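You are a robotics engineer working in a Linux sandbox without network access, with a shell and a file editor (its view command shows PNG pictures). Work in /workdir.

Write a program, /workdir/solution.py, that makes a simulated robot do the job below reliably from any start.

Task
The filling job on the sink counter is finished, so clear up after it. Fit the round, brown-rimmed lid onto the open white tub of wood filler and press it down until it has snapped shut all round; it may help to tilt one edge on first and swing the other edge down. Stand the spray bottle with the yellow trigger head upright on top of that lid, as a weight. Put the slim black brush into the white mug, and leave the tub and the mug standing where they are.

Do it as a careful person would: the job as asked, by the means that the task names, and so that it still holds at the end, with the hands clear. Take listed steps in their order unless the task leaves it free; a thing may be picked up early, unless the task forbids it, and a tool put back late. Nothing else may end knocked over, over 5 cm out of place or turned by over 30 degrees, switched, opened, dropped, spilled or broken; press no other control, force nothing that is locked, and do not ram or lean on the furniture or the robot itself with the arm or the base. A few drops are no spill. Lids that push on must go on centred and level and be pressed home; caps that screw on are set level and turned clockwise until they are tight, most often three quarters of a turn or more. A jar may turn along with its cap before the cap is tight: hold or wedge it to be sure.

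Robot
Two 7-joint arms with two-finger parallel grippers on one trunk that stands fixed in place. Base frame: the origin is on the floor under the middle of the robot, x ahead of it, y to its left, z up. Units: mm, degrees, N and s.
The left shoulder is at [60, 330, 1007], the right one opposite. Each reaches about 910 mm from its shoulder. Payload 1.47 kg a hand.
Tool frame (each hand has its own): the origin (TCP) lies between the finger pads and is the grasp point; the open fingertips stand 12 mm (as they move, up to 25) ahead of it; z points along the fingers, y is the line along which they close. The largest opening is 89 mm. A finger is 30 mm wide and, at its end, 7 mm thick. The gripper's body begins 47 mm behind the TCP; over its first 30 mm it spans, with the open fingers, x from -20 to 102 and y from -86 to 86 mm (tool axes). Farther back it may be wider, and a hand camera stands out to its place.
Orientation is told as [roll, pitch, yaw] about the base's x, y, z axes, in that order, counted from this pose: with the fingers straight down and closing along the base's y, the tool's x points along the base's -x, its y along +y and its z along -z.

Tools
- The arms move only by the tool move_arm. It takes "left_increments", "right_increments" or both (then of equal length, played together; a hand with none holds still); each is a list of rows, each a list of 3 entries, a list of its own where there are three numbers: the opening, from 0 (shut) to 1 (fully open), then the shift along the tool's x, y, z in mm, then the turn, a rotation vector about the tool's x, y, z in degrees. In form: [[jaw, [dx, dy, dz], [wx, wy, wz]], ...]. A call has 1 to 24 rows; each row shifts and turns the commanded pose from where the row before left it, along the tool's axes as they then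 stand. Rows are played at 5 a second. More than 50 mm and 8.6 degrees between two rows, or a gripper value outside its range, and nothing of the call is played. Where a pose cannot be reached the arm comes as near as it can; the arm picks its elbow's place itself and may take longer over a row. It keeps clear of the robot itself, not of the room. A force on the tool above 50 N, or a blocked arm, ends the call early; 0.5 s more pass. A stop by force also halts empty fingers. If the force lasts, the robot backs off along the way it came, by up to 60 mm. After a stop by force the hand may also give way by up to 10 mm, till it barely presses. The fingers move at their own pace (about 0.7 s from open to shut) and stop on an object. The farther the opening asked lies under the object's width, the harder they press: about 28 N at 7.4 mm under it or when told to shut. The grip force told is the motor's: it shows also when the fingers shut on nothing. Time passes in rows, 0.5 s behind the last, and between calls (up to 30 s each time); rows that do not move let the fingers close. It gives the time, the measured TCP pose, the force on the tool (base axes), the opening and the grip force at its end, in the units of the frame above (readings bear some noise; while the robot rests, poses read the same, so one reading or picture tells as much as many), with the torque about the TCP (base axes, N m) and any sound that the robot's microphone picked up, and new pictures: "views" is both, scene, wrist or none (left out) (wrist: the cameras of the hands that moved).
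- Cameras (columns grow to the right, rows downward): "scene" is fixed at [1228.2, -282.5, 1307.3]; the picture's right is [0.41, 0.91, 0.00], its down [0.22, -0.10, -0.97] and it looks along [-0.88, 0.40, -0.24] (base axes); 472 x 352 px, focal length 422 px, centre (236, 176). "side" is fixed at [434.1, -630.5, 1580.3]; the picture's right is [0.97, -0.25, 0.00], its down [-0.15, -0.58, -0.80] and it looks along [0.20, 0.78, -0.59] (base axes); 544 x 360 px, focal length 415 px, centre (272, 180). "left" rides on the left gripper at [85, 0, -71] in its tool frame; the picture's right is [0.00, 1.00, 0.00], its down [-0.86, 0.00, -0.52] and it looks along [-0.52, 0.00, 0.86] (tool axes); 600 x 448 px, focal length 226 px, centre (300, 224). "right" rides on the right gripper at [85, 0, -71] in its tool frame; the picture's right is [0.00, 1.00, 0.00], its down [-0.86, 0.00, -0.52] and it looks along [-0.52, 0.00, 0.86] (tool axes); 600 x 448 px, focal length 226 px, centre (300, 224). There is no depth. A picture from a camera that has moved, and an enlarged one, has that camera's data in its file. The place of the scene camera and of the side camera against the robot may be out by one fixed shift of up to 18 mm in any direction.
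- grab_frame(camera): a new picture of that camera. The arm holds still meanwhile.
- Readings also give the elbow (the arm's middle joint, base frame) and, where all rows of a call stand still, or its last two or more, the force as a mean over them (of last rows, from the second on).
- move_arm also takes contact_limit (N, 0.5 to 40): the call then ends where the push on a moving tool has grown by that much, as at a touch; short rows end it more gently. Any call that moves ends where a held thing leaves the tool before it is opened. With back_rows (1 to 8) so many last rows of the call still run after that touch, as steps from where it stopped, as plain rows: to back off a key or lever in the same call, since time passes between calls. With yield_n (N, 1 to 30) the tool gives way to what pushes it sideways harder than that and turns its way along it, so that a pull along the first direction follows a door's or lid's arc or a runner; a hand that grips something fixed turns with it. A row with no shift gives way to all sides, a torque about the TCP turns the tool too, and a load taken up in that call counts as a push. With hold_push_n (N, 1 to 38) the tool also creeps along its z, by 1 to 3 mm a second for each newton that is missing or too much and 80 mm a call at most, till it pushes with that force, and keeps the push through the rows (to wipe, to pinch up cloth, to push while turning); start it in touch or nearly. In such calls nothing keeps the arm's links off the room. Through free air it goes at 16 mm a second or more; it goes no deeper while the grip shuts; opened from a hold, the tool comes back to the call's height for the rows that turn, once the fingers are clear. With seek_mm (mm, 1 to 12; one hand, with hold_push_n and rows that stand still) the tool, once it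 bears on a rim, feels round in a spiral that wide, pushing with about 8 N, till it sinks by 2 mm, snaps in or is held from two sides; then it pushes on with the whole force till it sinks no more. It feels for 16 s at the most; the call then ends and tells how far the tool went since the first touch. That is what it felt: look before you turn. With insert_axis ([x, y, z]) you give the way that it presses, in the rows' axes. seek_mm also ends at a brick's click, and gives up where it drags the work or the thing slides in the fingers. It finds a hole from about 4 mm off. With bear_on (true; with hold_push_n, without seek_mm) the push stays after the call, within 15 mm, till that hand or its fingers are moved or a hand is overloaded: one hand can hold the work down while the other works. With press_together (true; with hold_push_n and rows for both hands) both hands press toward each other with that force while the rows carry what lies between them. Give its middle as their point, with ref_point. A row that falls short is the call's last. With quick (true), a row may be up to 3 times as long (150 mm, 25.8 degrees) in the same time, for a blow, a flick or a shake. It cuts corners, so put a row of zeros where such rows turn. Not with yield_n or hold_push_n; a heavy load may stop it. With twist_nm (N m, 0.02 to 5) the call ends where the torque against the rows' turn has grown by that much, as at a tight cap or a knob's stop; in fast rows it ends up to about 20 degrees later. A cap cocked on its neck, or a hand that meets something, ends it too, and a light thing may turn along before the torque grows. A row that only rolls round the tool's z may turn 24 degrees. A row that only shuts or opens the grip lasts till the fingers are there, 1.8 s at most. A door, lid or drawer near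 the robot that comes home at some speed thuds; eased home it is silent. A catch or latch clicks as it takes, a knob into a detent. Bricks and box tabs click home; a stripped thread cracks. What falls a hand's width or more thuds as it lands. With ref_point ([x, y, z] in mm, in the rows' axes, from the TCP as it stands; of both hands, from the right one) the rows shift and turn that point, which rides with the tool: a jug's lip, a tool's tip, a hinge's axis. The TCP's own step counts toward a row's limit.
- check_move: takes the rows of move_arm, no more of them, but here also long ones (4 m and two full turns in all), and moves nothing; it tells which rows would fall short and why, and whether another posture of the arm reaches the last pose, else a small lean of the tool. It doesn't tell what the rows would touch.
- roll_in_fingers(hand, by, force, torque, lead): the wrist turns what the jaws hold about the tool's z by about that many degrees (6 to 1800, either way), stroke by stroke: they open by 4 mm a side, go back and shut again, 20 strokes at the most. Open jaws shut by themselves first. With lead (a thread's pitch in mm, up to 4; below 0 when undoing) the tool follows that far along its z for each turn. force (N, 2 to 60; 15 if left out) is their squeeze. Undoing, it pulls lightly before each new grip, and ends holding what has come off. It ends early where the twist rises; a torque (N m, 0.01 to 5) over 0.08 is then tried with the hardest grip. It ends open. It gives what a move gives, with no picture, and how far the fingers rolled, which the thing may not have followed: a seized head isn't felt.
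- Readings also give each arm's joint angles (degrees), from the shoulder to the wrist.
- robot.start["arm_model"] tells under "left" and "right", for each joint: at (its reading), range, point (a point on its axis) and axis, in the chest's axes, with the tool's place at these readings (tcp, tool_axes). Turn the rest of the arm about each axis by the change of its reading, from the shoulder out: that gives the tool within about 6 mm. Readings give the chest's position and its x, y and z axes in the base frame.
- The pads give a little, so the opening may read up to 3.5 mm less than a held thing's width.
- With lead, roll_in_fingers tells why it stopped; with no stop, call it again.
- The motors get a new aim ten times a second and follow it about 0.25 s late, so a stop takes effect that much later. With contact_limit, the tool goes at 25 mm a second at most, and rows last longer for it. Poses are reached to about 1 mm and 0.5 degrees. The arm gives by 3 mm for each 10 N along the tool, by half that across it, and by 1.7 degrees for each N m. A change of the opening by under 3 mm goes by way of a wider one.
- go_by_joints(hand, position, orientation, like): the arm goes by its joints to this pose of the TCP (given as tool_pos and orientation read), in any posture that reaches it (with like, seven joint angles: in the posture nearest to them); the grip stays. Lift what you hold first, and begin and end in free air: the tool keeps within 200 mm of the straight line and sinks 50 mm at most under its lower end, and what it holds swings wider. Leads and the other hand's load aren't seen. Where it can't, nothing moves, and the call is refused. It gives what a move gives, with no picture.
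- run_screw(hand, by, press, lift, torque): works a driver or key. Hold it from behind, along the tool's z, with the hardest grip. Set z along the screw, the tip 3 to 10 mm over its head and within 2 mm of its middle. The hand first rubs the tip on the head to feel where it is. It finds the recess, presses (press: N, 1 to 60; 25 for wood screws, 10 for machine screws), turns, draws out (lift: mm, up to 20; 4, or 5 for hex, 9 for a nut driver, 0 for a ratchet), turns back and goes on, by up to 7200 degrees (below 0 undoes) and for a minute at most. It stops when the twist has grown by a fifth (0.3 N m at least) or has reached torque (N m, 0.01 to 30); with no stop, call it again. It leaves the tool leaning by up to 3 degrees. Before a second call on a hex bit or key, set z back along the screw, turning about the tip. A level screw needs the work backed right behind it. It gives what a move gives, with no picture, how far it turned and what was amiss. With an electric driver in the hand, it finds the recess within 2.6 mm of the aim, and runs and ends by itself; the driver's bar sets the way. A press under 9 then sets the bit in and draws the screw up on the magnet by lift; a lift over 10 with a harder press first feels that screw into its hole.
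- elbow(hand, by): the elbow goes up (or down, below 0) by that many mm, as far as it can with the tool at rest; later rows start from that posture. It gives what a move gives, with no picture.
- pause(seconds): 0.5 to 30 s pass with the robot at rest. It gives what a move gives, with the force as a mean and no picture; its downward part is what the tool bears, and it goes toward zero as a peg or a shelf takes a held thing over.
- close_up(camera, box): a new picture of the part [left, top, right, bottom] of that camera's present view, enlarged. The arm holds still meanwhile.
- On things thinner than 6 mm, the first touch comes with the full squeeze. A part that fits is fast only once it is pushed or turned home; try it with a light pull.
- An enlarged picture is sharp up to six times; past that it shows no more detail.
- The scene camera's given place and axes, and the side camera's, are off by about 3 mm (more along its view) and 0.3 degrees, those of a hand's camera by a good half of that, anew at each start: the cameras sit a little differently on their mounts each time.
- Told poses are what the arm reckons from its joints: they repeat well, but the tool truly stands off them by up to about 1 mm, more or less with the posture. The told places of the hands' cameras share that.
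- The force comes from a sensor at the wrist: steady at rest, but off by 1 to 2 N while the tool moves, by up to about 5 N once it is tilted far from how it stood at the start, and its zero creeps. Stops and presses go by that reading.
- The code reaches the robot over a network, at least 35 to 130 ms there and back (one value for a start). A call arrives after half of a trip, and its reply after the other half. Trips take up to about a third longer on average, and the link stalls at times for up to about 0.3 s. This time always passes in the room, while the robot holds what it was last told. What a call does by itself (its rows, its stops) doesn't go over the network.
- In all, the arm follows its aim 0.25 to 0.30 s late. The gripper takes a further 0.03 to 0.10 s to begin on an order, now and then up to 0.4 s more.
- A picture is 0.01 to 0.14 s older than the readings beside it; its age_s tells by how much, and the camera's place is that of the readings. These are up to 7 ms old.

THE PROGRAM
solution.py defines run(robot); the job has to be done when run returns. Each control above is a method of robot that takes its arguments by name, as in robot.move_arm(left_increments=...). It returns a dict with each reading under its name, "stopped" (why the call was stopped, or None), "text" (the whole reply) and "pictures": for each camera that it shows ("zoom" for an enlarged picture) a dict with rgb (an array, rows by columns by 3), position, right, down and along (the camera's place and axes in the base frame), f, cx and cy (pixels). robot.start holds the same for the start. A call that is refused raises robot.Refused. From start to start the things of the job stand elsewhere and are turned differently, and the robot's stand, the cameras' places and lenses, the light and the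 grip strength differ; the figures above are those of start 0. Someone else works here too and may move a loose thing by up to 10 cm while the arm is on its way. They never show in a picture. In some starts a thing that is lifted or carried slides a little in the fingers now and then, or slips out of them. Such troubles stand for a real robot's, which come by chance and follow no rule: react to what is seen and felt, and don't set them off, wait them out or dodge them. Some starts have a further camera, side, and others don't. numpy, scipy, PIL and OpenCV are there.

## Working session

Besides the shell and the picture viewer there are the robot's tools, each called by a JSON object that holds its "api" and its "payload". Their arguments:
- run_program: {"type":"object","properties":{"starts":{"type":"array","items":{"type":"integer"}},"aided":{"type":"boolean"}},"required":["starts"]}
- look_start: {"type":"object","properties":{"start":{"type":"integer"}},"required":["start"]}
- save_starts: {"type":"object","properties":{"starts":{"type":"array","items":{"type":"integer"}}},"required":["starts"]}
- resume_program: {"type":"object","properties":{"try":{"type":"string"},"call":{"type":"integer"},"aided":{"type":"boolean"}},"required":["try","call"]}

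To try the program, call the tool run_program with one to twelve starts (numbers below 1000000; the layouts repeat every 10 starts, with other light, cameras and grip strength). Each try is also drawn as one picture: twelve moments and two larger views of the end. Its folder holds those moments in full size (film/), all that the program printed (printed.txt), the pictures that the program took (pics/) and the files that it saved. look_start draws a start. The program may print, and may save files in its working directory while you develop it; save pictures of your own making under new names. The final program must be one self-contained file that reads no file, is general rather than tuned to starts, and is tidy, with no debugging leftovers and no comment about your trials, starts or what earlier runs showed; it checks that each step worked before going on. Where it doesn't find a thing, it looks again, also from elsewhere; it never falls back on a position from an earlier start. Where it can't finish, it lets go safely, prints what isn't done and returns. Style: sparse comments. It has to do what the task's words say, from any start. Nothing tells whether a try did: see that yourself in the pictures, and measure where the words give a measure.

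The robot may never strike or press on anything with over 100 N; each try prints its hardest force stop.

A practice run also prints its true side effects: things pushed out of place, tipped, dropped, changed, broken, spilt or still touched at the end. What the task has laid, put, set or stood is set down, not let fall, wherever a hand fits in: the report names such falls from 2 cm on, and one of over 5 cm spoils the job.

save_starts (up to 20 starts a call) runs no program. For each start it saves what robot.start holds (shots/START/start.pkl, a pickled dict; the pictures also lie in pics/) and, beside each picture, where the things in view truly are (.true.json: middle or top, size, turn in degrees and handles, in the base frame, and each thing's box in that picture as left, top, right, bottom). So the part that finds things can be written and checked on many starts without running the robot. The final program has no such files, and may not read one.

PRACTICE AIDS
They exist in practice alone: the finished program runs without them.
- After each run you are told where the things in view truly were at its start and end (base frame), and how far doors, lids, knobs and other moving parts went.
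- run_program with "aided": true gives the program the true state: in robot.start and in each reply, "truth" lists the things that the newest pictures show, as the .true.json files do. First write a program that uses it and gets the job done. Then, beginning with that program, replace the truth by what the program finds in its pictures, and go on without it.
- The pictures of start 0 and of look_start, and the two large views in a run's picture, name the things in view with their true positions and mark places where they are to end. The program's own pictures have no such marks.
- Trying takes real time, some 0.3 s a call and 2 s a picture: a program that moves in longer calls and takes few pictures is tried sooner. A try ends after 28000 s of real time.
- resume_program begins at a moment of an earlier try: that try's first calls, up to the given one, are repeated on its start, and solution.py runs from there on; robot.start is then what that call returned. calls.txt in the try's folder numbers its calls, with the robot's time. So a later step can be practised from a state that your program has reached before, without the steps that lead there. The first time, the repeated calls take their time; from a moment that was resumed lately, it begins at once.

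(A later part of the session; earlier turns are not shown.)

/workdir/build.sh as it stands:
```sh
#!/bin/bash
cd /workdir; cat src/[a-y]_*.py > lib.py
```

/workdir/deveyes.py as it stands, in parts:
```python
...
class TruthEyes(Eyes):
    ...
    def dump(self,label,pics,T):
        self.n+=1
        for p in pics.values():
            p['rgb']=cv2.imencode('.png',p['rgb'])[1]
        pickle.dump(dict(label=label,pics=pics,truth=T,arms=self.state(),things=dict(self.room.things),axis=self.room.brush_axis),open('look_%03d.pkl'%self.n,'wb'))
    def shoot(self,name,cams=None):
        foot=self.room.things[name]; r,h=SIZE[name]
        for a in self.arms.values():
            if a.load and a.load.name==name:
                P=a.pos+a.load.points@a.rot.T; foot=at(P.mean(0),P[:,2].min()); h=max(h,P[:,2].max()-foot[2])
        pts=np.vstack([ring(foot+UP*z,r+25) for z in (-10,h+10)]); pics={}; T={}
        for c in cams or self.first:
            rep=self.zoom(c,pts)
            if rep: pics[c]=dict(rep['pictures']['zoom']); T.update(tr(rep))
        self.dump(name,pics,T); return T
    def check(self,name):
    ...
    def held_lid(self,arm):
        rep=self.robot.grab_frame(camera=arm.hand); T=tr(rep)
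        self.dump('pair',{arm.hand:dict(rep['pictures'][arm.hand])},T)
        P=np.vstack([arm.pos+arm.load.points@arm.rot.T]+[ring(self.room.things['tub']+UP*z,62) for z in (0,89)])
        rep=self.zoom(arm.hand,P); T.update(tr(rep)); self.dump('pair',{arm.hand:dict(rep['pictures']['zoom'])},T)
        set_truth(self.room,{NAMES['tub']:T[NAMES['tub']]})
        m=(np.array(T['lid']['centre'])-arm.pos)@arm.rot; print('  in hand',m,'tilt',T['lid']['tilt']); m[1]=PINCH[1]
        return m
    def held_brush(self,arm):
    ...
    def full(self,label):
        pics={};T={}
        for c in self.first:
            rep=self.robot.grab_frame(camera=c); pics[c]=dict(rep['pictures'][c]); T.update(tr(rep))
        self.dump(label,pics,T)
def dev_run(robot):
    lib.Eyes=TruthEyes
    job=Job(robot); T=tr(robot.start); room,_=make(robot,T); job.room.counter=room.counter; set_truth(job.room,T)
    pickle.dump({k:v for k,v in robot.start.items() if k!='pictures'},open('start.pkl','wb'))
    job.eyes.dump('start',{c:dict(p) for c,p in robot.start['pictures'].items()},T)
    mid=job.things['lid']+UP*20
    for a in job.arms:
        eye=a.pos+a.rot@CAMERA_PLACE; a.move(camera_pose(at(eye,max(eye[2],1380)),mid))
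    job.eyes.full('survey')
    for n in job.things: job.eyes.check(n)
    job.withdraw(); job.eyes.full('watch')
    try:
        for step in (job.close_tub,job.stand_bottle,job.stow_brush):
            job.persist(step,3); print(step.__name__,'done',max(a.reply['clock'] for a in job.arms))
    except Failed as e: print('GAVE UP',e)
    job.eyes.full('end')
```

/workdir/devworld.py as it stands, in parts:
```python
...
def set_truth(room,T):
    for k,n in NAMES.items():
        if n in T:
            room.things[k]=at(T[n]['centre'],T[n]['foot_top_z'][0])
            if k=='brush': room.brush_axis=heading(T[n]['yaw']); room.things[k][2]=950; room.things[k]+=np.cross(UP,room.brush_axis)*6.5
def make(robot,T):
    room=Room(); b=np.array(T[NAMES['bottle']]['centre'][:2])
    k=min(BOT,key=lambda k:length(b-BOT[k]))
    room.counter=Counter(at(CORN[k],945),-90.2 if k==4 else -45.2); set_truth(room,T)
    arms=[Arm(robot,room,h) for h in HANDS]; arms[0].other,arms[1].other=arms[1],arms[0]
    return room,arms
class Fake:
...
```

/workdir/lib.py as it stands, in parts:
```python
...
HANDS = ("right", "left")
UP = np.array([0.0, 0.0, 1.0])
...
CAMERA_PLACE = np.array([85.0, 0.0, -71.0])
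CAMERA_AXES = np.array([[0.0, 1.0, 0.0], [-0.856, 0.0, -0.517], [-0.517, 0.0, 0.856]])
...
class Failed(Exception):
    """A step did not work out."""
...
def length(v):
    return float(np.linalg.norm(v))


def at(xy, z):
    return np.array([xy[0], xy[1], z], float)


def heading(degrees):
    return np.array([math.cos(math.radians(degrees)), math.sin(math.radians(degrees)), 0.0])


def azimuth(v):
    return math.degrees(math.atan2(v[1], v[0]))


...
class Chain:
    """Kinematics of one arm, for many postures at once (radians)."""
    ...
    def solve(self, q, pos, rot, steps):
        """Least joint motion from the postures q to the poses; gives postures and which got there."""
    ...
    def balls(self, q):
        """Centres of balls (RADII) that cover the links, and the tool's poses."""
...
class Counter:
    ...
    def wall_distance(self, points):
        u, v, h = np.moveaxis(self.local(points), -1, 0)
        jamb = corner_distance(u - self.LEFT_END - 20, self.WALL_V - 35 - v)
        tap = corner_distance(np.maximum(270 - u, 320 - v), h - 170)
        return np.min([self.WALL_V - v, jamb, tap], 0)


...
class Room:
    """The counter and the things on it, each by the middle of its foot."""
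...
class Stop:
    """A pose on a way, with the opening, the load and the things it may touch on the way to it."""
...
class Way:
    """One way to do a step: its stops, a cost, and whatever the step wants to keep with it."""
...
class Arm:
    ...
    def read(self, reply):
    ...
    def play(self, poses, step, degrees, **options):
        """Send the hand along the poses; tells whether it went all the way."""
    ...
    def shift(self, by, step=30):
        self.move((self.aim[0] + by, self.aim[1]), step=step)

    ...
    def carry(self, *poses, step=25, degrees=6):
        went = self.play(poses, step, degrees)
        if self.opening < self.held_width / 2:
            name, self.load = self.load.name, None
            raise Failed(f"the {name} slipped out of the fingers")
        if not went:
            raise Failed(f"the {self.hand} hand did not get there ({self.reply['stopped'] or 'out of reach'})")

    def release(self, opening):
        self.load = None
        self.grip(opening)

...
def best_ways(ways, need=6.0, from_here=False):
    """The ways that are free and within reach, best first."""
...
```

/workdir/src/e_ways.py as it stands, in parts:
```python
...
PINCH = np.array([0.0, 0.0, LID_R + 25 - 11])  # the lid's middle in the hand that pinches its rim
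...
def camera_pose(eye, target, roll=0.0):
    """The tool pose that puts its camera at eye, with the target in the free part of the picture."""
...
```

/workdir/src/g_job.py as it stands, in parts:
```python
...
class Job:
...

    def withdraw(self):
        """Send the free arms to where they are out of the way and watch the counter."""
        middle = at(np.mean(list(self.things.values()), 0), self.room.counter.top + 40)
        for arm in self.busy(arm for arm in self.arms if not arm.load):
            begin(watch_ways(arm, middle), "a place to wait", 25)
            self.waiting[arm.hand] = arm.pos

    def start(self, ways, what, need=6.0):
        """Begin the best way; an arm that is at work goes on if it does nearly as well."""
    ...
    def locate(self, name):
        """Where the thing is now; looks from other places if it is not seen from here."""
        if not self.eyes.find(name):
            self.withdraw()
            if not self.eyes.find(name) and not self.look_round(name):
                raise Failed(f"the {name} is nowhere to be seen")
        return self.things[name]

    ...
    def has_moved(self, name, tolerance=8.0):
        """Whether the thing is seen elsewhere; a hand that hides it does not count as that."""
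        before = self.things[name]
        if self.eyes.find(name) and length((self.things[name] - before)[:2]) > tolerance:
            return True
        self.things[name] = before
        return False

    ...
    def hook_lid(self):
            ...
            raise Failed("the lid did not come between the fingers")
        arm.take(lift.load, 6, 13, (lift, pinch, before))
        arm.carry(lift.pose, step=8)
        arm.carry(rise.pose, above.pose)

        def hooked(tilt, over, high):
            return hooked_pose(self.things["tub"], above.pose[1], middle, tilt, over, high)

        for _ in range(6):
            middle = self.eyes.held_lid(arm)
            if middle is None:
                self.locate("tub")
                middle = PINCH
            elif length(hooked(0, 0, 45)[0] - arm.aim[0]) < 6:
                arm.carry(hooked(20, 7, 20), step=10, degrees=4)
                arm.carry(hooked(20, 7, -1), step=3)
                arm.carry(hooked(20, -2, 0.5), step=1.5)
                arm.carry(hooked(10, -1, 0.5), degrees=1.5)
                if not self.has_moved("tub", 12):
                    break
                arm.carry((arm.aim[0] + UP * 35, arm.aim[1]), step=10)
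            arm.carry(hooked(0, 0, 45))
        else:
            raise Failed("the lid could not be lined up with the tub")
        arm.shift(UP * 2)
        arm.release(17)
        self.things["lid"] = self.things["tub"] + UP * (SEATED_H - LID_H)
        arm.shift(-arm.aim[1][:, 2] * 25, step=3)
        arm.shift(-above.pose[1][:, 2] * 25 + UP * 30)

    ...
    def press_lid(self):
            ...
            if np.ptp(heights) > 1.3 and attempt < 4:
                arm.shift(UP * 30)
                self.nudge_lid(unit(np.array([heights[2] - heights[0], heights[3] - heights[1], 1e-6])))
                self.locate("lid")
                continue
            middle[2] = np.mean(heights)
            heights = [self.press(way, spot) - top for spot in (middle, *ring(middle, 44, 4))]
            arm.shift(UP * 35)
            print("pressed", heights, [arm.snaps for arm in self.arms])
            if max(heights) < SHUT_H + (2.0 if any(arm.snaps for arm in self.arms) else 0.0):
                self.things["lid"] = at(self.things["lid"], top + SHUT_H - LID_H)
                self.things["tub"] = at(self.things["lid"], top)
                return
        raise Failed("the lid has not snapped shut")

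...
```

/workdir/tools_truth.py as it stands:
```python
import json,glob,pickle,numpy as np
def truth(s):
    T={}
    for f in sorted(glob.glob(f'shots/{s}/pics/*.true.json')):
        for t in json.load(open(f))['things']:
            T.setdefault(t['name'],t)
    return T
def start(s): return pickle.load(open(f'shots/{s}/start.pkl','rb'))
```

{"api": "run_program", "payload": {"starts": [1,2,3,4,5], "aided": true}}

```text
start 1: the program ran to its end; ended at 248 s after 323 calls; force stops 0; side effects: none; picture: runs/022_start1/film.png
truly, at the start (base frame, mm): wood filler tub middle [685.0, -175.0, 990.0], turned -144.0 degrees; spray bottle of green cleaner middle [617.0, 182.0, 1064.0], turned -45.0 degrees; lid middle [535.0, -238.0, 950.0], turned -45.0 degrees; black detail brush middle [571.0, -26.0, 949.0], turned 65.0 degrees; enamel mug middle [723.0, -1.0, 985.0], turned -45.0 degrees; spray trigger middle [597.0, 202.0, 1196.0], turned to -0.0 degrees (shut 0.0, open 18.0); spray head middle [612.0, 187.0, 1100.0], turned -45.0 degrees
truly, at the end (base frame, mm): wood filler tub middle [683.0, -174.0, 990.0], turned -144.0 degrees; spray bottle of green cleaner middle [684.0, -174.0, 1157.0], turned -53.0 degrees; lid middle [683.0, -174.0, 1033.0], turned -45.0 degrees; black detail brush middle [743.0, 11.0, 1017.0], turned -167.0 degrees; enamel mug middle [722.0, -2.0, 985.0], turned -45.0 degrees; spray trigger middle [667.0, -151.0, 1289.0], turned to -0.0 degrees (shut 0.0, open 18.0); spray head middle [679.0, -168.0, 1193.0], turned -53.0 degrees
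truly, parts that move: spray trigger turns from 0 (shut) to 18 (open) degrees: -0 at the start, -0 to -0 on the way, -0 at the end; swing spout turns from -35 (shut) to 70 (open) degrees: 0 at the start, 0 to 0 on the way, 0 at the end; hot tap turns from 0 (shut) to 85 (open) degrees: 0 at the start, 0 to 0 on the way, 0 at the end; cold tap turns from 0 (shut) to 85 (open) degrees: 0 at the start, 0 to 0 on the way, 0 at the end
 saw lid [683.0, -174.0, 1033.0] tilt 0 yaw -45.0 [1028.0, 1038.0] moved 1
  152 saw bottle [617.0, 182.0, 1064.0] tilt 0 yaw -45.0 [945.0, 1183.0] moved 0
  154 saw bottle [617.0, 182.0, 1064.0] tilt 0 yaw -45.0 [945.0, 1183.0] moved 0
  156 saw bottle [617.0, 182.0, 1064.0] tilt 0 yaw -45.0 [945.0, 1183.0] moved 0
  158 saw bottle [617.0, 182.0, 1064.0] tilt 0 yaw -45.0 [945.0, 1183.0] moved 0
weight [ 0.1 -0.  -5.9] 50.8
  in hand bottle [-65.4  -0.4  10.5]
  164 saw bottle [606.0, 172.0, 1078.0] tilt 0 yaw -45.0 [959.0, 1197.0] moved 0
weight [ 0.  -0.3 -5.8] 50.8
  in hand bottle [-65.1  -0.7  10.8]
  170 saw bottle [683.0, -173.0, 1178.0] tilt 0 yaw -53.0 [1059.0, 1297.0] moved 0
  170 saw lid [683.0, -174.0, 1033.0] tilt 0 yaw -45.0 [1028.0, 1038.0] moved 0
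down [ 0.2 -0.3  0.5] [ 0.3 -0.1 -4.2]
  177 saw lid [683.0, -174.0, 1033.0] tilt 0 yaw -45.0 [1028.0, 1038.0] moved 0
  187 saw bottle [684.0, -174.0, 1157.0] tilt 0 yaw -53.0 [1038.0, 1276.0] moved 1
  187 saw lid [683.0, -174.0, 1033.0] tilt 0 yaw -45.0 [1028.0, 1038.0] moved 0
stand_bottle done 187.4
  187 saw mug [723.0, -1.0, 985.0] tilt 0 yaw -45.0 [945.0, 1025.0] moved 0
  187 saw brush [571.0, -26.0, 949.0] tilt 1 yaw 65.0 [944.0, 955.0] moved 0
  195 saw brush [571.0, -26.0, 949.0] tilt 1 yaw 65.0 [944.0, 955.0] moved 0
  196 saw brush [571.0, -26.0, 949.0] tilt 1 yaw 65.0 [944.0, 955.0] moved 0
  200 saw brush [571.0, -26.0, 949.0] tilt 1 yaw 65.0 [944.0, 955.0] moved 0
brush (1, 130, 15, 0, -1) right [-0.2 -0.2  0.1]
the brush slipped out of the fingers
  207 saw mug [723.0, -1.0, 985.0] tilt 0 yaw -45.0 [945.0, 1025.0] moved 0
  207 saw brush [566.0, -29.0, 949.0] tilt 1 yaw 64.0 [944.0, 955.0] moved 6
  214 saw brush [566.0, -29.0, 949.0] tilt 1 yaw 64.0 [944.0, 955.0] moved 0
  216 saw brush [566.0, -29.0, 949.0] tilt 1 yaw 64.0 [944.0, 955.0] moved 0
  220 saw brush [566.0, -29.0, 949.0] tilt 1 yaw 64.0 [944.0, 955.0] moved 0
brush (1, 130, 15, 0, -1) right [-0.1 -0.3 -1. ]
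  brush in hand [-40.5  -6.7  35.5] expected [-40.7  -0.   35.6] 1 [1015.0, 1026.0] ends expected z [1019.9 1019.9]
  brush in hand [-41.3  -6.9  35.8] expected [-40.7  -0.   35.6] 66 [1055.0, 1193.0] ends expected z [1057.4 1191.7]
  229 saw mug [723.0, -1.0, 985.0] tilt 0 yaw -45.0 [945.0, 1025.0] moved 0
in mug True [ 1.3 -0.3 -1.3] 9.2
  238 saw mug [722.0, -2.0, 985.0] tilt 0 yaw -45.0 [945.0, 1025.0] moved 1
  247 saw mug [722.0, -2.0, 985.0] tilt 0 yaw -45.0 [945.0, 1025.0] moved 1
stow_brush done 247.3

start 2: the program ran to its end; ended at 247 s after 309 calls; force stops 0; side effects: none; picture: runs/022_start2/film.png
truly, at the start (base frame, mm): wood filler tub middle [664.0, -128.0, 990.0], turned 20.0 degrees; spray bottle of green cleaner middle [611.0, 188.0, 1064.0], turned -45.0 degrees; lid middle [529.0, -232.0, 950.0], turned -45.0 degrees; black detail brush middle [567.0, 45.0, 949.0], turned 87.0 degrees; enamel mug middle [716.0, 5.0, 985.0], turned -45.0 degrees; spray trigger middle [590.0, 209.0, 1196.0], turned to -0.0 degrees (shut 0.0, open 18.0); spray head middle [606.0, 194.0, 1100.0], turned -45.0 degrees
truly, at the end (base frame, mm): wood filler tub middle [677.0, -132.0, 990.0], turned 21.0 degrees; spray bottle of green cleaner middle [680.0, -135.0, 1157.0], turned -48.0 degrees; lid middle [677.0, -132.0, 1033.0], turned -45.0 degrees; black detail brush middle [739.0, 11.0, 1018.0], turned 177.0 degrees; enamel mug middle [716.0, 5.0, 985.0], turned -45.0 degrees; spray trigger middle [661.0, -114.0, 1289.0], turned to -0.0 degrees (shut 0.0, open 18.0); spray head middle [675.0, -129.0, 1193.0], turned -48.0 degrees
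truly, parts that move: spray trigger turns from 0 (shut) to 18 (open) degrees: -0 at the start, -0 to -0 on the way, -0 at the end; swing spout turns from -35 (shut) to 70 (open) degrees: 0 at the start, 0 to 0 on the way, 0 at the end; hot tap turns from 0 (shut) to 85 (open) degrees: 0 at the start, 0 to 0 on the way, 0 at the end; cold tap turns from 0 (shut) to 85 (open) degrees: 0 at the start, 0 to 0 on the way, 0 at the end
0.8 -1.5 73.4] tilt 1
  65 saw tub [676.0, -132.0, 990.0] tilt 0 yaw 21.0 [945.0, 1034.0] moved 1
  78 saw lid [676.0, -132.0, 1034.0] tilt 0 yaw -46.0 [1030.0, 1039.0] moved 1
rim [91.6 91.3 91.7 91.8]
pressed [np.float64(90.03488959346805), np.float64(90.2348895934681), np.float64(90.13488959346796), np.float64(90.13488959346796), np.float64(89.834889593468)] [1, 0]
close_tub done 138.8
  147 saw bottle [611.0, 188.0, 1064.0] tilt 0 yaw -45.0 [945.0, 1183.0] moved 0
  147 saw lid [677.0, -132.0, 1033.0] tilt 0 yaw -45.0 [1028.0, 1038.0] moved 1
  167 saw bottle [611.0, 188.0, 1064.0] tilt 0 yaw -45.0 [945.0, 1183.0] moved 0
  170 saw bottle [611.0, 188.0, 1064.0] tilt 0 yaw -45.0 [945.0, 1183.0] moved 0
  172 saw bottle [611.0, 188.0, 1064.0] tilt 0 yaw -45.0 [945.0, 1183.0] moved 0
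  174 saw bottle [611.0, 188.0, 1064.0] tilt 0 yaw -45.0 [945.0, 1183.0] moved 0
weight [ 0.1 -0.  -5.8] 50.8
  in hand bottle [-64.6  -0.4  10.7]
  180 saw bottle [600.0, 178.0, 1079.0] tilt 0 yaw -45.0 [959.0, 1198.0] moved 0
weight [ 0.  -0.1 -5.8] 49.3
  in hand bottle [-71.7   1.1  10.7]
  186 saw bottle [678.0, -133.0, 1172.0] tilt 2 yaw -48.0 [1052.0, 1292.0] moved 0
  186 saw lid [677.0, -132.0, 1033.0] tilt 0 yaw -45.0 [1028.0, 1038.0] moved 0
down [ 0.2 -0.8  7.7] [ 0.1  0.1 -4. ]
  191 saw lid [677.0, -132.0, 1033.0] tilt 0 yaw -45.0 [1028.0, 1038.0] moved 0
  202 saw bottle [680.0, -135.0, 1157.0] tilt 0 yaw -48.0 [1038.0, 1276.0] moved 4
  202 saw lid [677.0, -132.0, 1033.0] tilt 0 yaw -45.0 [1028.0, 1038.0] moved 0
stand_bottle done 201.8
  202 saw mug [716.0, 5.0, 985.0] tilt 0 yaw -45.0 [945.0, 1025.0] moved 0
  202 saw brush [567.0, 45.0, 949.0] tilt 1 yaw 87.0 [944.0, 955.0] moved 0
  212 saw brush [567.0, 45.0, 949.0] tilt 1 yaw 87.0 [944.0, 955.0] moved 0
  214 saw brush [567.0, 45.0, 949.0] tilt 1 yaw 87.0 [944.0, 955.0] moved 0
  217 saw brush [567.0, 45.0, 949.0] tilt 1 yaw 87.0 [944.0, 955.0] moved 0
brush (1, 130, 15, 0, -1) right [-0.2 -0.   0.3]
  brush in hand [-40.4  -5.9  36.8] expected [-40.6  -0.   36. ] 1 [1014.0, 1025.0] ends expected z [1020.8 1020.8]
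  brush in hand [-40.2  -6.4  40.3] expected [-40.6  -0.   36. ] 70 [1050.0, 1192.0] ends expected z [1056.2 1190.7]
  228 saw mug [716.0, 5.0, 985.0] tilt 0 yaw -45.0 [945.0, 1025.0] moved 0
in mug True [ 1.4 -0.6  1. ] 9.3
  236 saw mug [716.0, 5.0, 985.0] tilt 0 yaw -45.0 [945.0, 1025.0] moved 0
  246 saw mug [716.0, 5.0, 985.0] tilt 0 yaw -45.0 [945.0, 1025.0] moved 0
stow_brush done 246.0

start 3: the program ran to its end; ended at 289 s after 329 calls; force stops 0; side effects: none; picture: runs/022_start3/film.png
truly, at the start (base frame, mm): wood filler tub middle [624.0, -172.0, 990.0], turned 120.0 degrees; spray bottle of green cleaner middle [572.0, 175.0, 1064.0], turned -45.0 degrees; lid middle [490.0, -245.0, 950.0], turned -45.0 degrees; black detail brush middle [549.0, 35.0, 949.0], turned -92.0 degrees; enamel mug middle [740.0, -36.0, 985.0], turned 87.0 degrees; spray trigger middle [552.0, 195.0, 1196.0], turned to -0.0 degrees (shut 0.0, open 18.0); spray head middle [567.0, 180.0, 1100.0], turned -45.0 degrees
truly, at the end (base frame, mm): wood filler tub middle [622.0, -166.0, 990.0], turned 120.0 degrees; spray bottle of green cleaner middle [622.0, -165.0, 1157.0], turned -53.0 degrees; lid middle [622.0, -166.0, 1033.0], turned -44.0 degrees; black detail brush middle [755.0, -56.0, 1004.0], turned 144.0 degrees; enamel mug middle [740.0, -36.0, 985.0], turned 87.0 degrees; spray trigger middle [605.0, -142.0, 1289.0], turned to -0.0 degrees (shut 0.0, open 18.0); spray head middle [617.0, -159.0, 1193.0], turned -53.0 degrees
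truly, parts that move: spray trigger turns from 0 (shut) to 18 (open) degrees: -0 at the start, -0 to -0 on the way, -0 at the end; swing spout turns from -35 (shut) to 70 (open) degrees: 0 at the start, 0 to 0 on the way, 0 at the end; hot tap turns from 0 (shut) to 85 (open) degrees: 0 at the start, 0 to 0 on the way, 0 at the end; cold tap turns from 0 (shut) to 85 (open) degrees: 0 at the start, 0 to 0 on the way, 0 at the end
.0, 1046.0] moved 1
  105 saw lid [620.0, -166.0, 1034.0] tilt 0 yaw -44.0 [1030.0, 1039.0] moved 7
  107 saw lid [620.0, -166.0, 1034.0] tilt 0 yaw -44.0 [1030.0, 1039.0] moved 0
rim [94.3 94.2 94.4 94.2]
pressed [np.float64(92.70000000000005), np.float64(92.70000000000005), np.float64(92.70000000000005), np.float64(92.59999999999991), np.float64(92.59999999999991)] [1, 0]
close_tub done 169.4
  178 saw bottle [572.0, 175.0, 1064.0] tilt 0 yaw -45.0 [945.0, 1183.0] moved 0
  178 saw lid [622.0, -166.0, 1033.0] tilt 0 yaw -44.0 [1028.0, 1038.0] moved 2
  197 saw bottle [572.0, 175.0, 1064.0] tilt 0 yaw -45.0 [945.0, 1183.0] moved 0
  200 saw bottle [572.0, 175.0, 1064.0] tilt 0 yaw -45.0 [945.0, 1183.0] moved 0
  202 saw bottle [572.0, 175.0, 1064.0] tilt 0 yaw -45.0 [945.0, 1183.0] moved 0
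  205 saw bottle [572.0, 175.0, 1064.0] tilt 0 yaw -45.0 [945.0, 1183.0] moved 0
weight [ 0.2 -0.  -5.9] 50.7
  in hand bottle [-65.    0.7  10.5]
  211 saw bottle [562.0, 164.0, 1079.0] tilt 0 yaw -45.0 [960.0, 1198.0] moved 0
weight [ 0.   0.1 -5.8] 50.7
  in hand bottle [-64.9   0.1  10.6]
  218 saw bottle [622.0, -166.0, 1178.0] tilt 0 yaw -53.0 [1059.0, 1297.0] moved 0
  218 saw lid [622.0, -166.0, 1033.0] tilt 0 yaw -44.0 [1028.0, 1038.0] moved 0
down [-0.2  0.   0.6] [ 0.5  0.  -4.5]
  224 saw lid [622.0, -166.0, 1033.0] tilt 0 yaw -44.0 [1028.0, 1038.0] moved 0
  236 saw bottle [622.0, -165.0, 1157.0] tilt 0 yaw -53.0 [1038.0, 1276.0] moved 1
  236 saw lid [622.0, -166.0, 1033.0] tilt 0 yaw -44.0 [1028.0, 1038.0] moved 0
stand_bottle done 235.9
  236 saw mug [740.0, -36.0, 985.0] tilt 0 yaw 87.0 [945.0, 1025.0] moved 0
  236 saw brush [549.0, 35.0, 949.0] tilt 1 yaw -92.0 [944.0, 955.0] moved 0
  246 saw brush [549.0, 35.0, 949.0] tilt 1 yaw -92.0 [944.0, 955.0] moved 0
  247 saw brush [549.0, 35.0, 949.0] tilt 1 yaw -92.0 [944.0, 955.0] moved 0
  251 saw brush [549.0, 35.0, 949.0] tilt 1 yaw -92.0 [944.0, 955.0] moved 0
brush (1, 130, 15, 0, 1) left [ 0.4 -0.2  0.8]
  brush in hand [39.6  7.  36.8] expected [40.7 -0.  35.5] 1 [1014.0, 1025.0] ends expected z [1021.5 1021.5]
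  brush in hand [40.7  6.8 37.1] expected [40.7 -0.  35.5] 66 [1055.0, 1193.0] ends expected z [1057.9 1192.2]
  261 saw mug [740.0, -36.0, 985.0] tilt 0 yaw 87.0 [945.0, 1025.0] moved 0
in mug True [ 1.8 -0.2 -3.3] 9.1
  270 saw mug [740.0, -36.0, 985.0] tilt 0 yaw 87.0 [945.0, 1025.0] moved 0
  288 saw mug [740.0, -36.0, 985.0] tilt 0 yaw 87.0 [945.0, 1025.0] moved 0
stow_brush done 287.8

start 4: the program crashed; ended at 5 s after 2 calls; force stops 0; side effects: none; picture: runs/022_start4/film.png
truly, at the start (base frame, mm): wood filler tub middle [420.0, -569.0, 990.0], turned -90.0 degrees; spray bottle of green cleaner middle [615.0, -320.0, 1064.0], turned -90.0 degrees; lid middle [260.0, -559.0, 950.0], turned -90.0 degrees; black detail brush middle [438.0, -374.0, 949.0], turned 101.0 degrees; enamel mug middle [560.0, -524.0, 985.0], turned -90.0 degrees; spray head middle [615.0, -313.0, 1100.0], turned -90.0 degrees; spray trigger middle [615.0, -291.0, 1196.0], turned to -0.0 degrees (shut 0.0, open 18.0)
truly, at the end (base frame, mm): wood filler tub middle [420.0, -569.0, 990.0], turned -90.0 degrees; spray bottle of green cleaner middle [615.0, -320.0, 1064.0], turned -90.0 degrees; lid middle [260.0, -559.0, 950.0], turned -90.0 degrees; black detail brush middle [438.0, -374.0, 949.0], turned 101.0 degrees; enamel mug middle [560.0, -524.0, 985.0], turned -90.0 degrees; spray trigger middle [615.0, -291.0, 1196.0], turned to -0.0 degrees (shut 0.0, open 18.0); spray head middle [615.0, -313.0, 1100.0], turned -90.0 degrees
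truly, parts that move: spray trigger turns from 0 (shut) to 18 (open) degrees: -0 at the start, -0 to -0 on the way, -0 at the end
Traceback (most recent call last):
  File "solution.py", line 5, in run
    dev_run(robot)
    ~~~~~~~^^^^^^^
  File "/workdir/deveyes.py", line 58, in dev_run
    eye=a.pos+a.rot@CAMERA_PLACE; a.move(camera_pose(at(eye,max(eye[2],1380)),mid))
                                  ~~~~~~^^^^^^^^^^^^^^^^^^^^^^^^^^^^^^^^^^^^^^^^^^^
  File "/workdir/lib.py", line 594, in move
    raise Failed(f"the {self.hand} hand did not get there ({self.reply['stopped'] or 'out of reach'})")
lib.Failed: the left hand did not get there (out of reach)

start 5: the program ran to its end; ended at 332 s after 410 calls; force stops 0; side effects: none; picture: runs/022_start5/film.png
truly, at the start (base frame, mm): wood filler tub middle [662.0, -138.0, 990.0], turned -45.0 degrees; spray bottle of green cleaner middle [624.0, 175.0, 1064.0], turned -45.0 degrees; lid middle [542.0, -244.0, 950.0], turned -45.0 degrees; black detail brush middle [548.0, 50.0, 949.0], turned -175.0 degrees; enamel mug middle [768.0, -23.0, 985.0], turned 89.0 degrees; spray trigger middle [604.0, 195.0, 1196.0], turned to -0.0 degrees (shut 0.0, open 18.0); spray head middle [619.0, 180.0, 1100.0], turned -45.0 degrees
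truly, at the end (base frame, mm): wood filler tub middle [661.0, -137.0, 990.0], turned -45.0 degrees; spray bottle of green cleaner middle [663.0, -138.0, 1157.0], turned -54.0 degrees; lid middle [661.0, -137.0, 1033.0], turned -46.0 degrees; black detail brush middle [784.0, -28.0, 1005.0], turned 151.0 degrees; enamel mug middle [765.0, -12.0, 985.0], turned 90.0 degrees; spray trigger middle [646.0, -115.0, 1289.0], turned to -0.0 degrees (shut 0.0, open 18.0); spray head middle [658.0, -132.0, 1193.0], turned -54.0 degrees
truly, parts that move: spray trigger turns from 0 (shut) to 18 (open) degrees: -0 at the start, -0 to -0 on the way, -0 at the end; swing spout turns from -35 (shut) to 70 (open) degrees: 0 at the start, 0 to 0 on the way, 0 at the end; hot tap turns from 0 (shut) to 85 (open) degrees: 0 at the start, 0 to 0 on the way, 0 at the end; cold tap turns from 0 (shut) to 85 (open) degrees: 0 at the start, 0 to 0 on the way, 0 at the end
aw -46.0 [1028.0, 1038.0] moved 0
stand_bottle done 214.2
  214 saw mug [768.0, -23.0, 985.0] tilt 0 yaw 89.0 [945.0, 1025.0] moved 1
  214 saw brush [548.0, 50.0, 949.0] tilt 1 yaw -175.0 [944.0, 955.0] moved 1
  224 saw brush [548.0, 50.0, 949.0] tilt 1 yaw -175.0 [944.0, 955.0] moved 0
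  226 saw brush [548.0, 50.0, 949.0] tilt 1 yaw -175.0 [944.0, 955.0] moved 0
  230 saw brush [548.0, 50.0, 949.0] tilt 1 yaw -175.0 [944.0, 955.0] moved 0
brush (1, 112, 0, 0, -1) left [-0.1  0.1 -0.9]
  brush in hand [-38.8  -7.2  21.9] expected [-38.5   0.   22.1] 1 [1016.0, 1027.0] ends expected z [1020.8 1020.8]
  brush in hand [-38.   -5.6  22.3] expected [-38.5   0.   22.1] 66 [1055.0, 1193.0] ends expected z [1056.5 1190.8]
  242 saw mug [768.0, -23.0, 985.0] tilt 0 yaw 89.0 [945.0, 1025.0] moved 0
in mug True [-0.9 -0.8 67.3] 8.8
  247 saw mug [768.0, -20.0, 985.0] tilt 0 yaw 89.0 [945.0, 1025.0] moved 3
  brush in hand [-39.   -6.3  21.7] expected [-38.5   0.   22.1] 66 [1055.0, 1193.0] ends expected z [1057.2 1191.5]
  250 saw mug [768.0, -20.0, 985.0] tilt 0 yaw 89.0 [945.0, 1025.0] moved 3
in mug True [-0.   0.4 67.1] 8.8
  254 saw mug [767.0, -17.0, 985.0] tilt 0 yaw 89.0 [945.0, 1025.0] moved 3
  brush in hand [-38.8  -6.7  21.2] expected [-38.5   0.   22.1] 66 [1056.0, 1194.0] ends expected z [1057.7 1192.1]
  257 saw mug [767.0, -17.0, 985.0] tilt 0 yaw 89.0 [945.0, 1025.0] moved 3
in mug True [-0.   0.4 67.4] 8.8
  262 saw mug [766.0, -13.0, 985.0] tilt 0 yaw 90.0 [945.0, 1025.0] moved 4
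the brush did not go into the mug
  283 saw mug [766.0, -13.0, 985.0] tilt 0 yaw 90.0 [945.0, 1025.0] moved 4
  283 saw brush [548.0, 50.0, 949.0] tilt 1 yaw -175.0 [944.0, 955.0] moved 0
  294 saw brush [548.0, 50.0, 949.0] tilt 1 yaw -175.0 [944.0, 955.0] moved 0
  296 saw brush [548.0, 50.0, 949.0] tilt 1 yaw -175.0 [944.0, 955.0] moved 0
  300 saw brush [548.0, 50.0, 949.0] tilt 1 yaw -175.0 [944.0, 955.0] moved 0
brush (1, 130, 0, 0, -1) left [-0.2  0.4 -0.9]
  brush in hand [-56.   -6.7  21.8] expected [-56.5  -0.   22.1] 1 [1016.0, 1027.0] ends expected z [1020.7 1020.7]
  brush in hand [-56.9  -6.6  21.7] expected [-56.5  -0.   22.1] 66 [1057.0, 1194.0] ends expected z [1058.  1192.4]
  309 saw mug [766.0, -13.0, 985.0] tilt 0 yaw 90.0 [945.0, 1025.0] moved 0
in mug True [-0.2 -0.  -3.5] 8.8
  318 saw mug [765.0, -12.0, 985.0] tilt 0 yaw 90.0 [945.0, 1025.0] moved 1
  331 saw mug [765.0, -12.0, 985.0] tilt 0 yaw 90.0 [945.0, 1025.0] moved 1
stow_brush done 330.8
```

```bash
cd /workdir; for s in 1 2 3 5; do echo == $s; grep -v "moved [0-2]$" runs/022_start$s/printed.txt | head -14 | cut -c1-150; done; grep -n -i "slip\|leave\|left the\|thud" runs/022_start1/calls.txt | head
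```

```text
== 1
  24 saw lid [484.0, -228.0, 950.0] tilt 0 yaw -45.0 [945.0, 955.0] moved 4
  in hand [-0.2  0.5 73.4] tilt 0
  52 saw tub [682.0, -174.0, 990.0] tilt 0 yaw -143.0 [945.0, 1034.0] moved 3
  65 saw lid [683.0, -174.0, 1037.0] tilt 3 yaw -45.0 [1028.0, 1046.0] moved 4
rim [92.1 91.9 92.2 92.2]
pressed [np.float64(90.334889593468), np.float64(90.63488959346819), np.float64(90.43488959346814), np.float64(90.2348895934681), np.float64(90.634889
close_tub done 124.4
weight [ 0.1 -0.  -5.9] 50.8
  in hand bottle [-65.4  -0.4  10.5]
weight [ 0.  -0.3 -5.8] 50.8
  in hand bottle [-65.1  -0.7  10.8]
down [ 0.2 -0.3  0.5] [ 0.3 -0.1 -4.2]
stand_bottle done 187.4
brush (1, 130, 15, 0, -1) right [-0.2 -0.2  0.1]
== 2
  26 saw lid [455.0, -216.0, 950.0] tilt 0 yaw -45.0 [945.0, 955.0] moved 5
  in hand [ 0.1 19.8 70.6] tilt 20
  55 saw tub [677.0, -133.0, 990.0] tilt 0 yaw 21.0 [945.0, 1034.0] moved 14
  in hand [ 0.8 -1.5 73.4] tilt 1
rim [91.6 91.3 91.7 91.8]
pressed [np.float64(90.03488959346805), np.float64(90.2348895934681), np.float64(90.13488959346796), np.float64(90.13488959346796), np.float64(89.8348
close_tub done 138.8
weight [ 0.1 -0.  -5.8] 50.8
  in hand bottle [-64.6  -0.4  10.7]
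weight [ 0.  -0.1 -5.8] 49.3
  in hand bottle [-71.7   1.1  10.7]
down [ 0.2 -0.8  7.7] [ 0.1  0.1 -4. ]
  202 saw bottle [680.0, -135.0, 1157.0] tilt 0 yaw -48.0 [1038.0, 1276.0] moved 4
stand_bottle done 201.8
== 3
  28 saw lid [446.0, -237.0, 950.0] tilt 0 yaw -45.0 [945.0, 955.0] moved 5
  in hand [-0.2  1.  73.1] tilt 0
  73 saw lid [623.0, -172.0, 1037.0] tilt 4 yaw -45.0 [1028.0, 1047.0] moved 3
rim [96.5 98.7 98.  94. ]
  105 saw lid [620.0, -166.0, 1034.0] tilt 0 yaw -44.0 [1030.0, 1039.0] moved 7
rim [94.3 94.2 94.4 94.2]
pressed [np.float64(92.70000000000005), np.float64(92.70000000000005), np.float64(92.70000000000005), np.float64(92.59999999999991), np.float64(92.599
close_tub done 169.4
weight [ 0.2 -0.  -5.9] 50.7
  in hand bottle [-65.    0.7  10.5]
weight [ 0.   0.1 -5.8] 50.7
  in hand bottle [-64.9   0.1  10.6]
down [-0.2  0.   0.6] [ 0.5  0.  -4.5]
stand_bottle done 235.9
== 5
  36 saw lid [452.0, -228.0, 950.0] tilt 0 yaw -45.0 [945.0, 955.0] moved 6
  43 saw lid [449.0, -228.0, 950.0] tilt 0 yaw -45.0 [945.0, 955.0] moved 3
  in hand [-0.2  0.3 72.4] tilt 0
rim [92.1 92.3 92.1 91.9]
pressed [np.float64(90.77701482954205), np.float64(90.57701482954224), np.float64(90.77701482954205), np.float64(90.67701482954214), np.float64(90.777
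close_tub done 147.7
weight [ 0.  -0.1 -5.7] 48.1
  in hand bottle [-65.4  -0.2  11.9]
weight [ 0.   0.1 -5.7] 48.1
  in hand bottle [-65.7   0.5  11.4]
down [-0.2 -0.8  1.4] [ 0.2 -0.1 -4.2]
stand_bottle done 214.2
brush (1, 112, 0, 0, -1) left [-0.1  0.1 -0.9]
  brush in hand [-38.8  -7.2  21.9] expected [-38.5   0.   22.1] 1 [1016.0, 1027.0] ends expected z [1020.8 1020.8]
```

View /workdir/runs/022_start5/film.png

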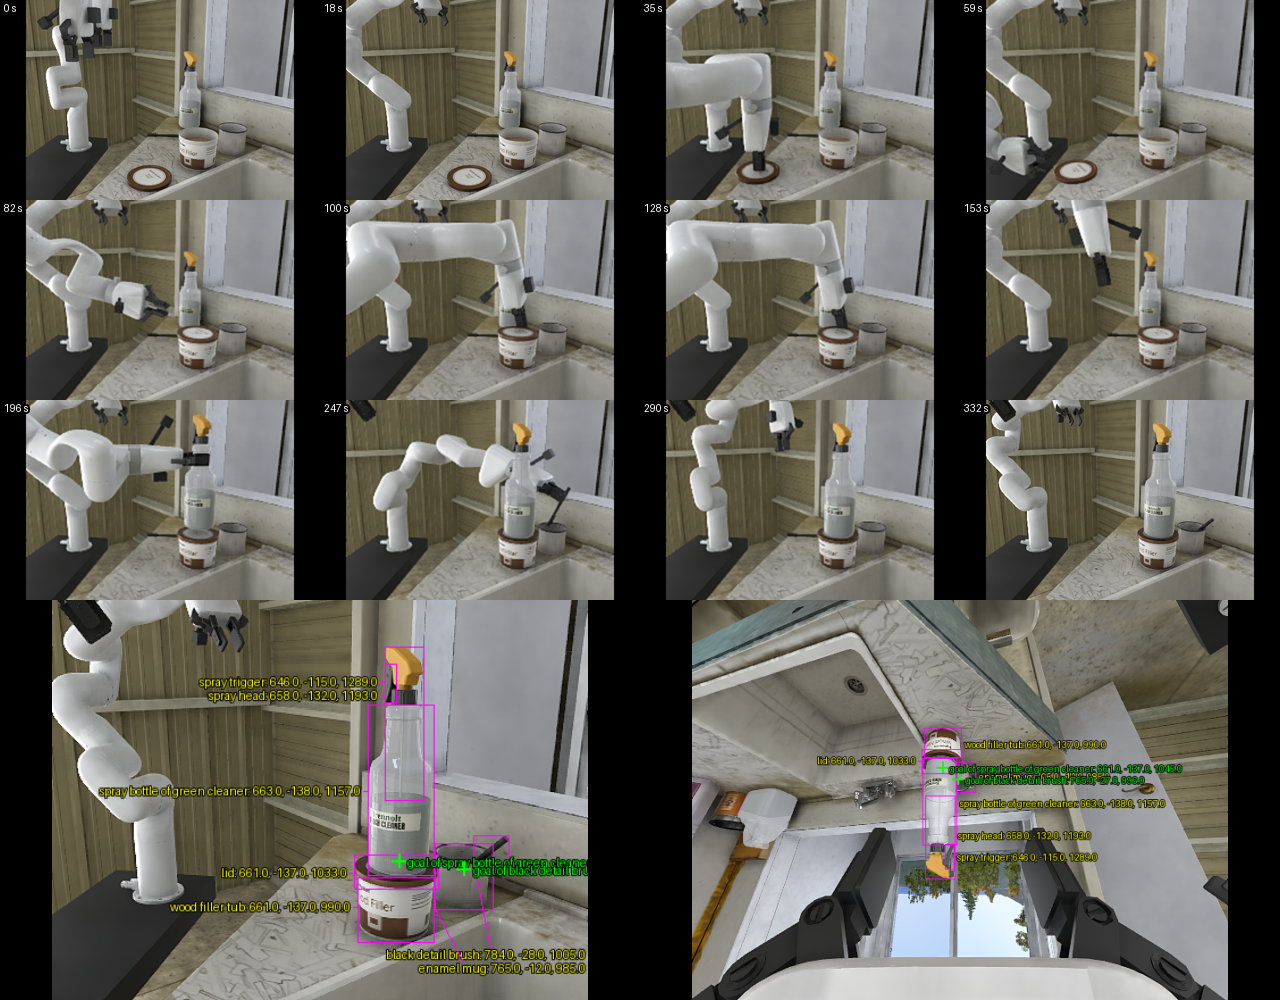

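```bash
cd /workdir && python - <<'EOF'
p='devworld.py'; s=open(p).read()
s=s.replace("            if k=='brush':","            if k=='mug': room.things[k]-=heading(T[n]['yaw'])*15\n            if k=='brush':")
open(p,'w').write(s)
p='src/e_ways.py'; s=open(p).read()
s+='''

def glance_ways(arm, bearing):
    """Ways to turn the hand about where it is, so that its camera looks down along the bearing."""
    eye, ways = arm.pos + arm.rot @ CAMERA_PLACE, []
    for short, roll, rise in itertools.product((0, 0.25, 0.5), (0, -20, 20), (0, 50)):
        place = at(eye, max(eye[2], arm.chain.shoulder[2] + 320 + rise))
        pose = camera_pose(place, place + heading(bearing * (1 - short)) - UP * 0.85, roll)
        ways.append(Way(arm, [Stop(arm.pos, arm.rot, arm.asked), Stop(*pose, arm.asked)], 60 * short + 0.3 * abs(roll)))
    return ways
'''
open(p,'w').write(s)
p='src/g_job.py'; s=open(p).read()
a=s.index("        for _ in range(6):\n            middle = self.eyes.held_lid(arm)"); b=s.index("        arm.shift(UP * 2)\n        arm.release(17)")
s=s[:a]+'''        for _ in range(8):
            middle, droop = self.eyes.held_lid(arm)
            if middle is None:
                self.locate("tub")
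                middle, droop = PINCH, 0
            elif length(hooked(0, 0, 45)[0] - arm.aim[0]) < 6:
                if abs(droop) > 4:  # the tub's rim turns the lid back in the fingers
                    arm.carry(hooked(0, 22, 45), hooked(0, 22, 4), step=6)
                else:
                    arm.carry(hooked(20, 12, 20), step=10, degrees=4)
                    arm.carry(hooked(20, 12, -3), hooked(20, 7, -1), step=3)
                    arm.carry(hooked(20, -2, 0.5), step=1.5)
                    arm.carry(hooked(10, -1, 0.5), degrees=1.5)
                    if not self.has_moved("tub", 10):
                        break
                arm.carry((arm.aim[0] + UP * 35, arm.aim[1]), step=10)
            arm.carry(hooked(0, 0, 45))
        else:
            raise Failed("the lid could not be lined up with the tub")
'''+s[b:]
s=s.replace('''    def withdraw(self):''','''    def glance(self, arm, bearing):
        for way in best_ways(glance_ways(arm, bearing), 15, from_here=True)[:1]:
            arm.play([way.stops[1].pose], 30, 8)

    def withdraw(self):''')
s=s.replace("SHUT_H + (2.0 if any(arm.snaps for arm in self.arms) else 0.0)","SHUT_H + (3.0 if any(arm.snaps for arm in self.arms) else -1.5)")
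s=s.replace('print("pressed", heights,','print("pressed", np.array(heights),')
open(p,'w').write(s)
p='deveyes.py'; s=open(p).read()
s=s.replace("; m[1]=PINCH[1]\n        return m","\n        droop=T['lid']['tilt']; m[2]+=62*(1-math.cos(math.radians(droop))); m[1]=PINCH[1]\n        return m,droop")
s=s.replace("def shoot(self,name,cams=None):","def shoot(self,name,cams=None,margin=25):").replace("r+25)","r+margin)").replace("self.dump(name,pics,T); return T","self.dump(name if margin<50 else 'wide_'+name,pics,T); return T")
a=s.index("    mid=job.things['lid']"); b=s.index("    try:\n")
s=s[:a]+'''    counter,things=job.room.counter,dict(job.things); job.room.counter=None; job.things.clear()
    for pair in ((-55,35),(10,-25)):
        for a,b in zip(job.arms,pair): job.glance(a,b); print('glance',a.hand,b,azimuth(a.rot@CAMERA_AXES[2]),a.pos)
        job.eyes.full('survey')
    job.room.counter=counter; job.things.update(things)
    job.withdraw(); job.eyes.full('watch')
    for n in job.things: job.eyes.shoot(n,margin=125)
'''+s[b:]
open(p,'w').write(s)
EOF
./build.sh && python -c "import solution" && cat > t_glance.py <<'EOF'
from devworld import *
import tools_truth as tt
for s in range(10):
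    S=tt.start(s); room=Room(); arms=[Arm(Fake(S),room,h) for h in HANDS]; arms[0].other,arms[1].other=arms[1],arms[0]
    real,_=make(Fake(S),tt.truth(s)); out=[]
    for pair in ((-55,35),(10,-25)):
        for a,b in zip(arms,pair):
            w=best_ways(glance_ways(a,b),15,from_here=True)
            if not w: out.append('none'); continue
            q=a.posture[None]; least=1e9
            for pos,rot in w[0].poses:
                q,ok=a.chain.solve(q,pos,rot,8); c=a.chain.balls(q)[0][0]; least=min(least,(real.counter.wall_distance(c)-Chain.RADII).min())
            a.posture=q[0]; a.pos,a.rot=w[0].stops[1].pose; out.append('%s %.0f c%.0f w%.0f'%(a.hand[0],azimuth(a.rot@CAMERA_AXES[2]),w[0].cost,least))
    print(s,out)
EOF
python t_glance.py
```

```text
0 ['r -55 c0 w481', 'l 35 c0 w270', 'r 10 c0 w513', 'l -25 c0 w275']
1 ['r -55 c0 w492', 'l 35 c0 w168', 'r 10 c0 w503', 'l -25 c0 w190']
2 ['r -55 c0 w476', 'l 35 c0 w171', 'r 10 c0 w476', 'l -20 c6 w185']
3 ['r -55 c0 w473', 'l 35 c0 w172', 'r 10 c0 w476', 'l -25 c0 w205']
4 ['r -50 c6 w360', 'l 35 c0 w278', 'r 10 c0 w404', 'l -25 c0 w348']
5 ['r -55 c0 w444', 'l 35 c0 w234', 'r 10 c0 w476', 'l -25 c0 w233']
6 ['r -55 c0 w478', 'l 35 c0 w177', 'r 10 c0 w478', 'l -25 c0 w210']
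7 ['r -55 c0 w502', 'l 35 c0 w244', 'r 10 c0 w524', 'l -20 c6 w262']
8 ['r -55 c0 w415', 'l 35 c0 w186', 'r 10 c0 w445', 'l -25 c0 w185']
9 ['r -55 c0 w443', 'l 35 c0 w224', 'r 10 c0 w476', 'l -25 c0 w220']
```

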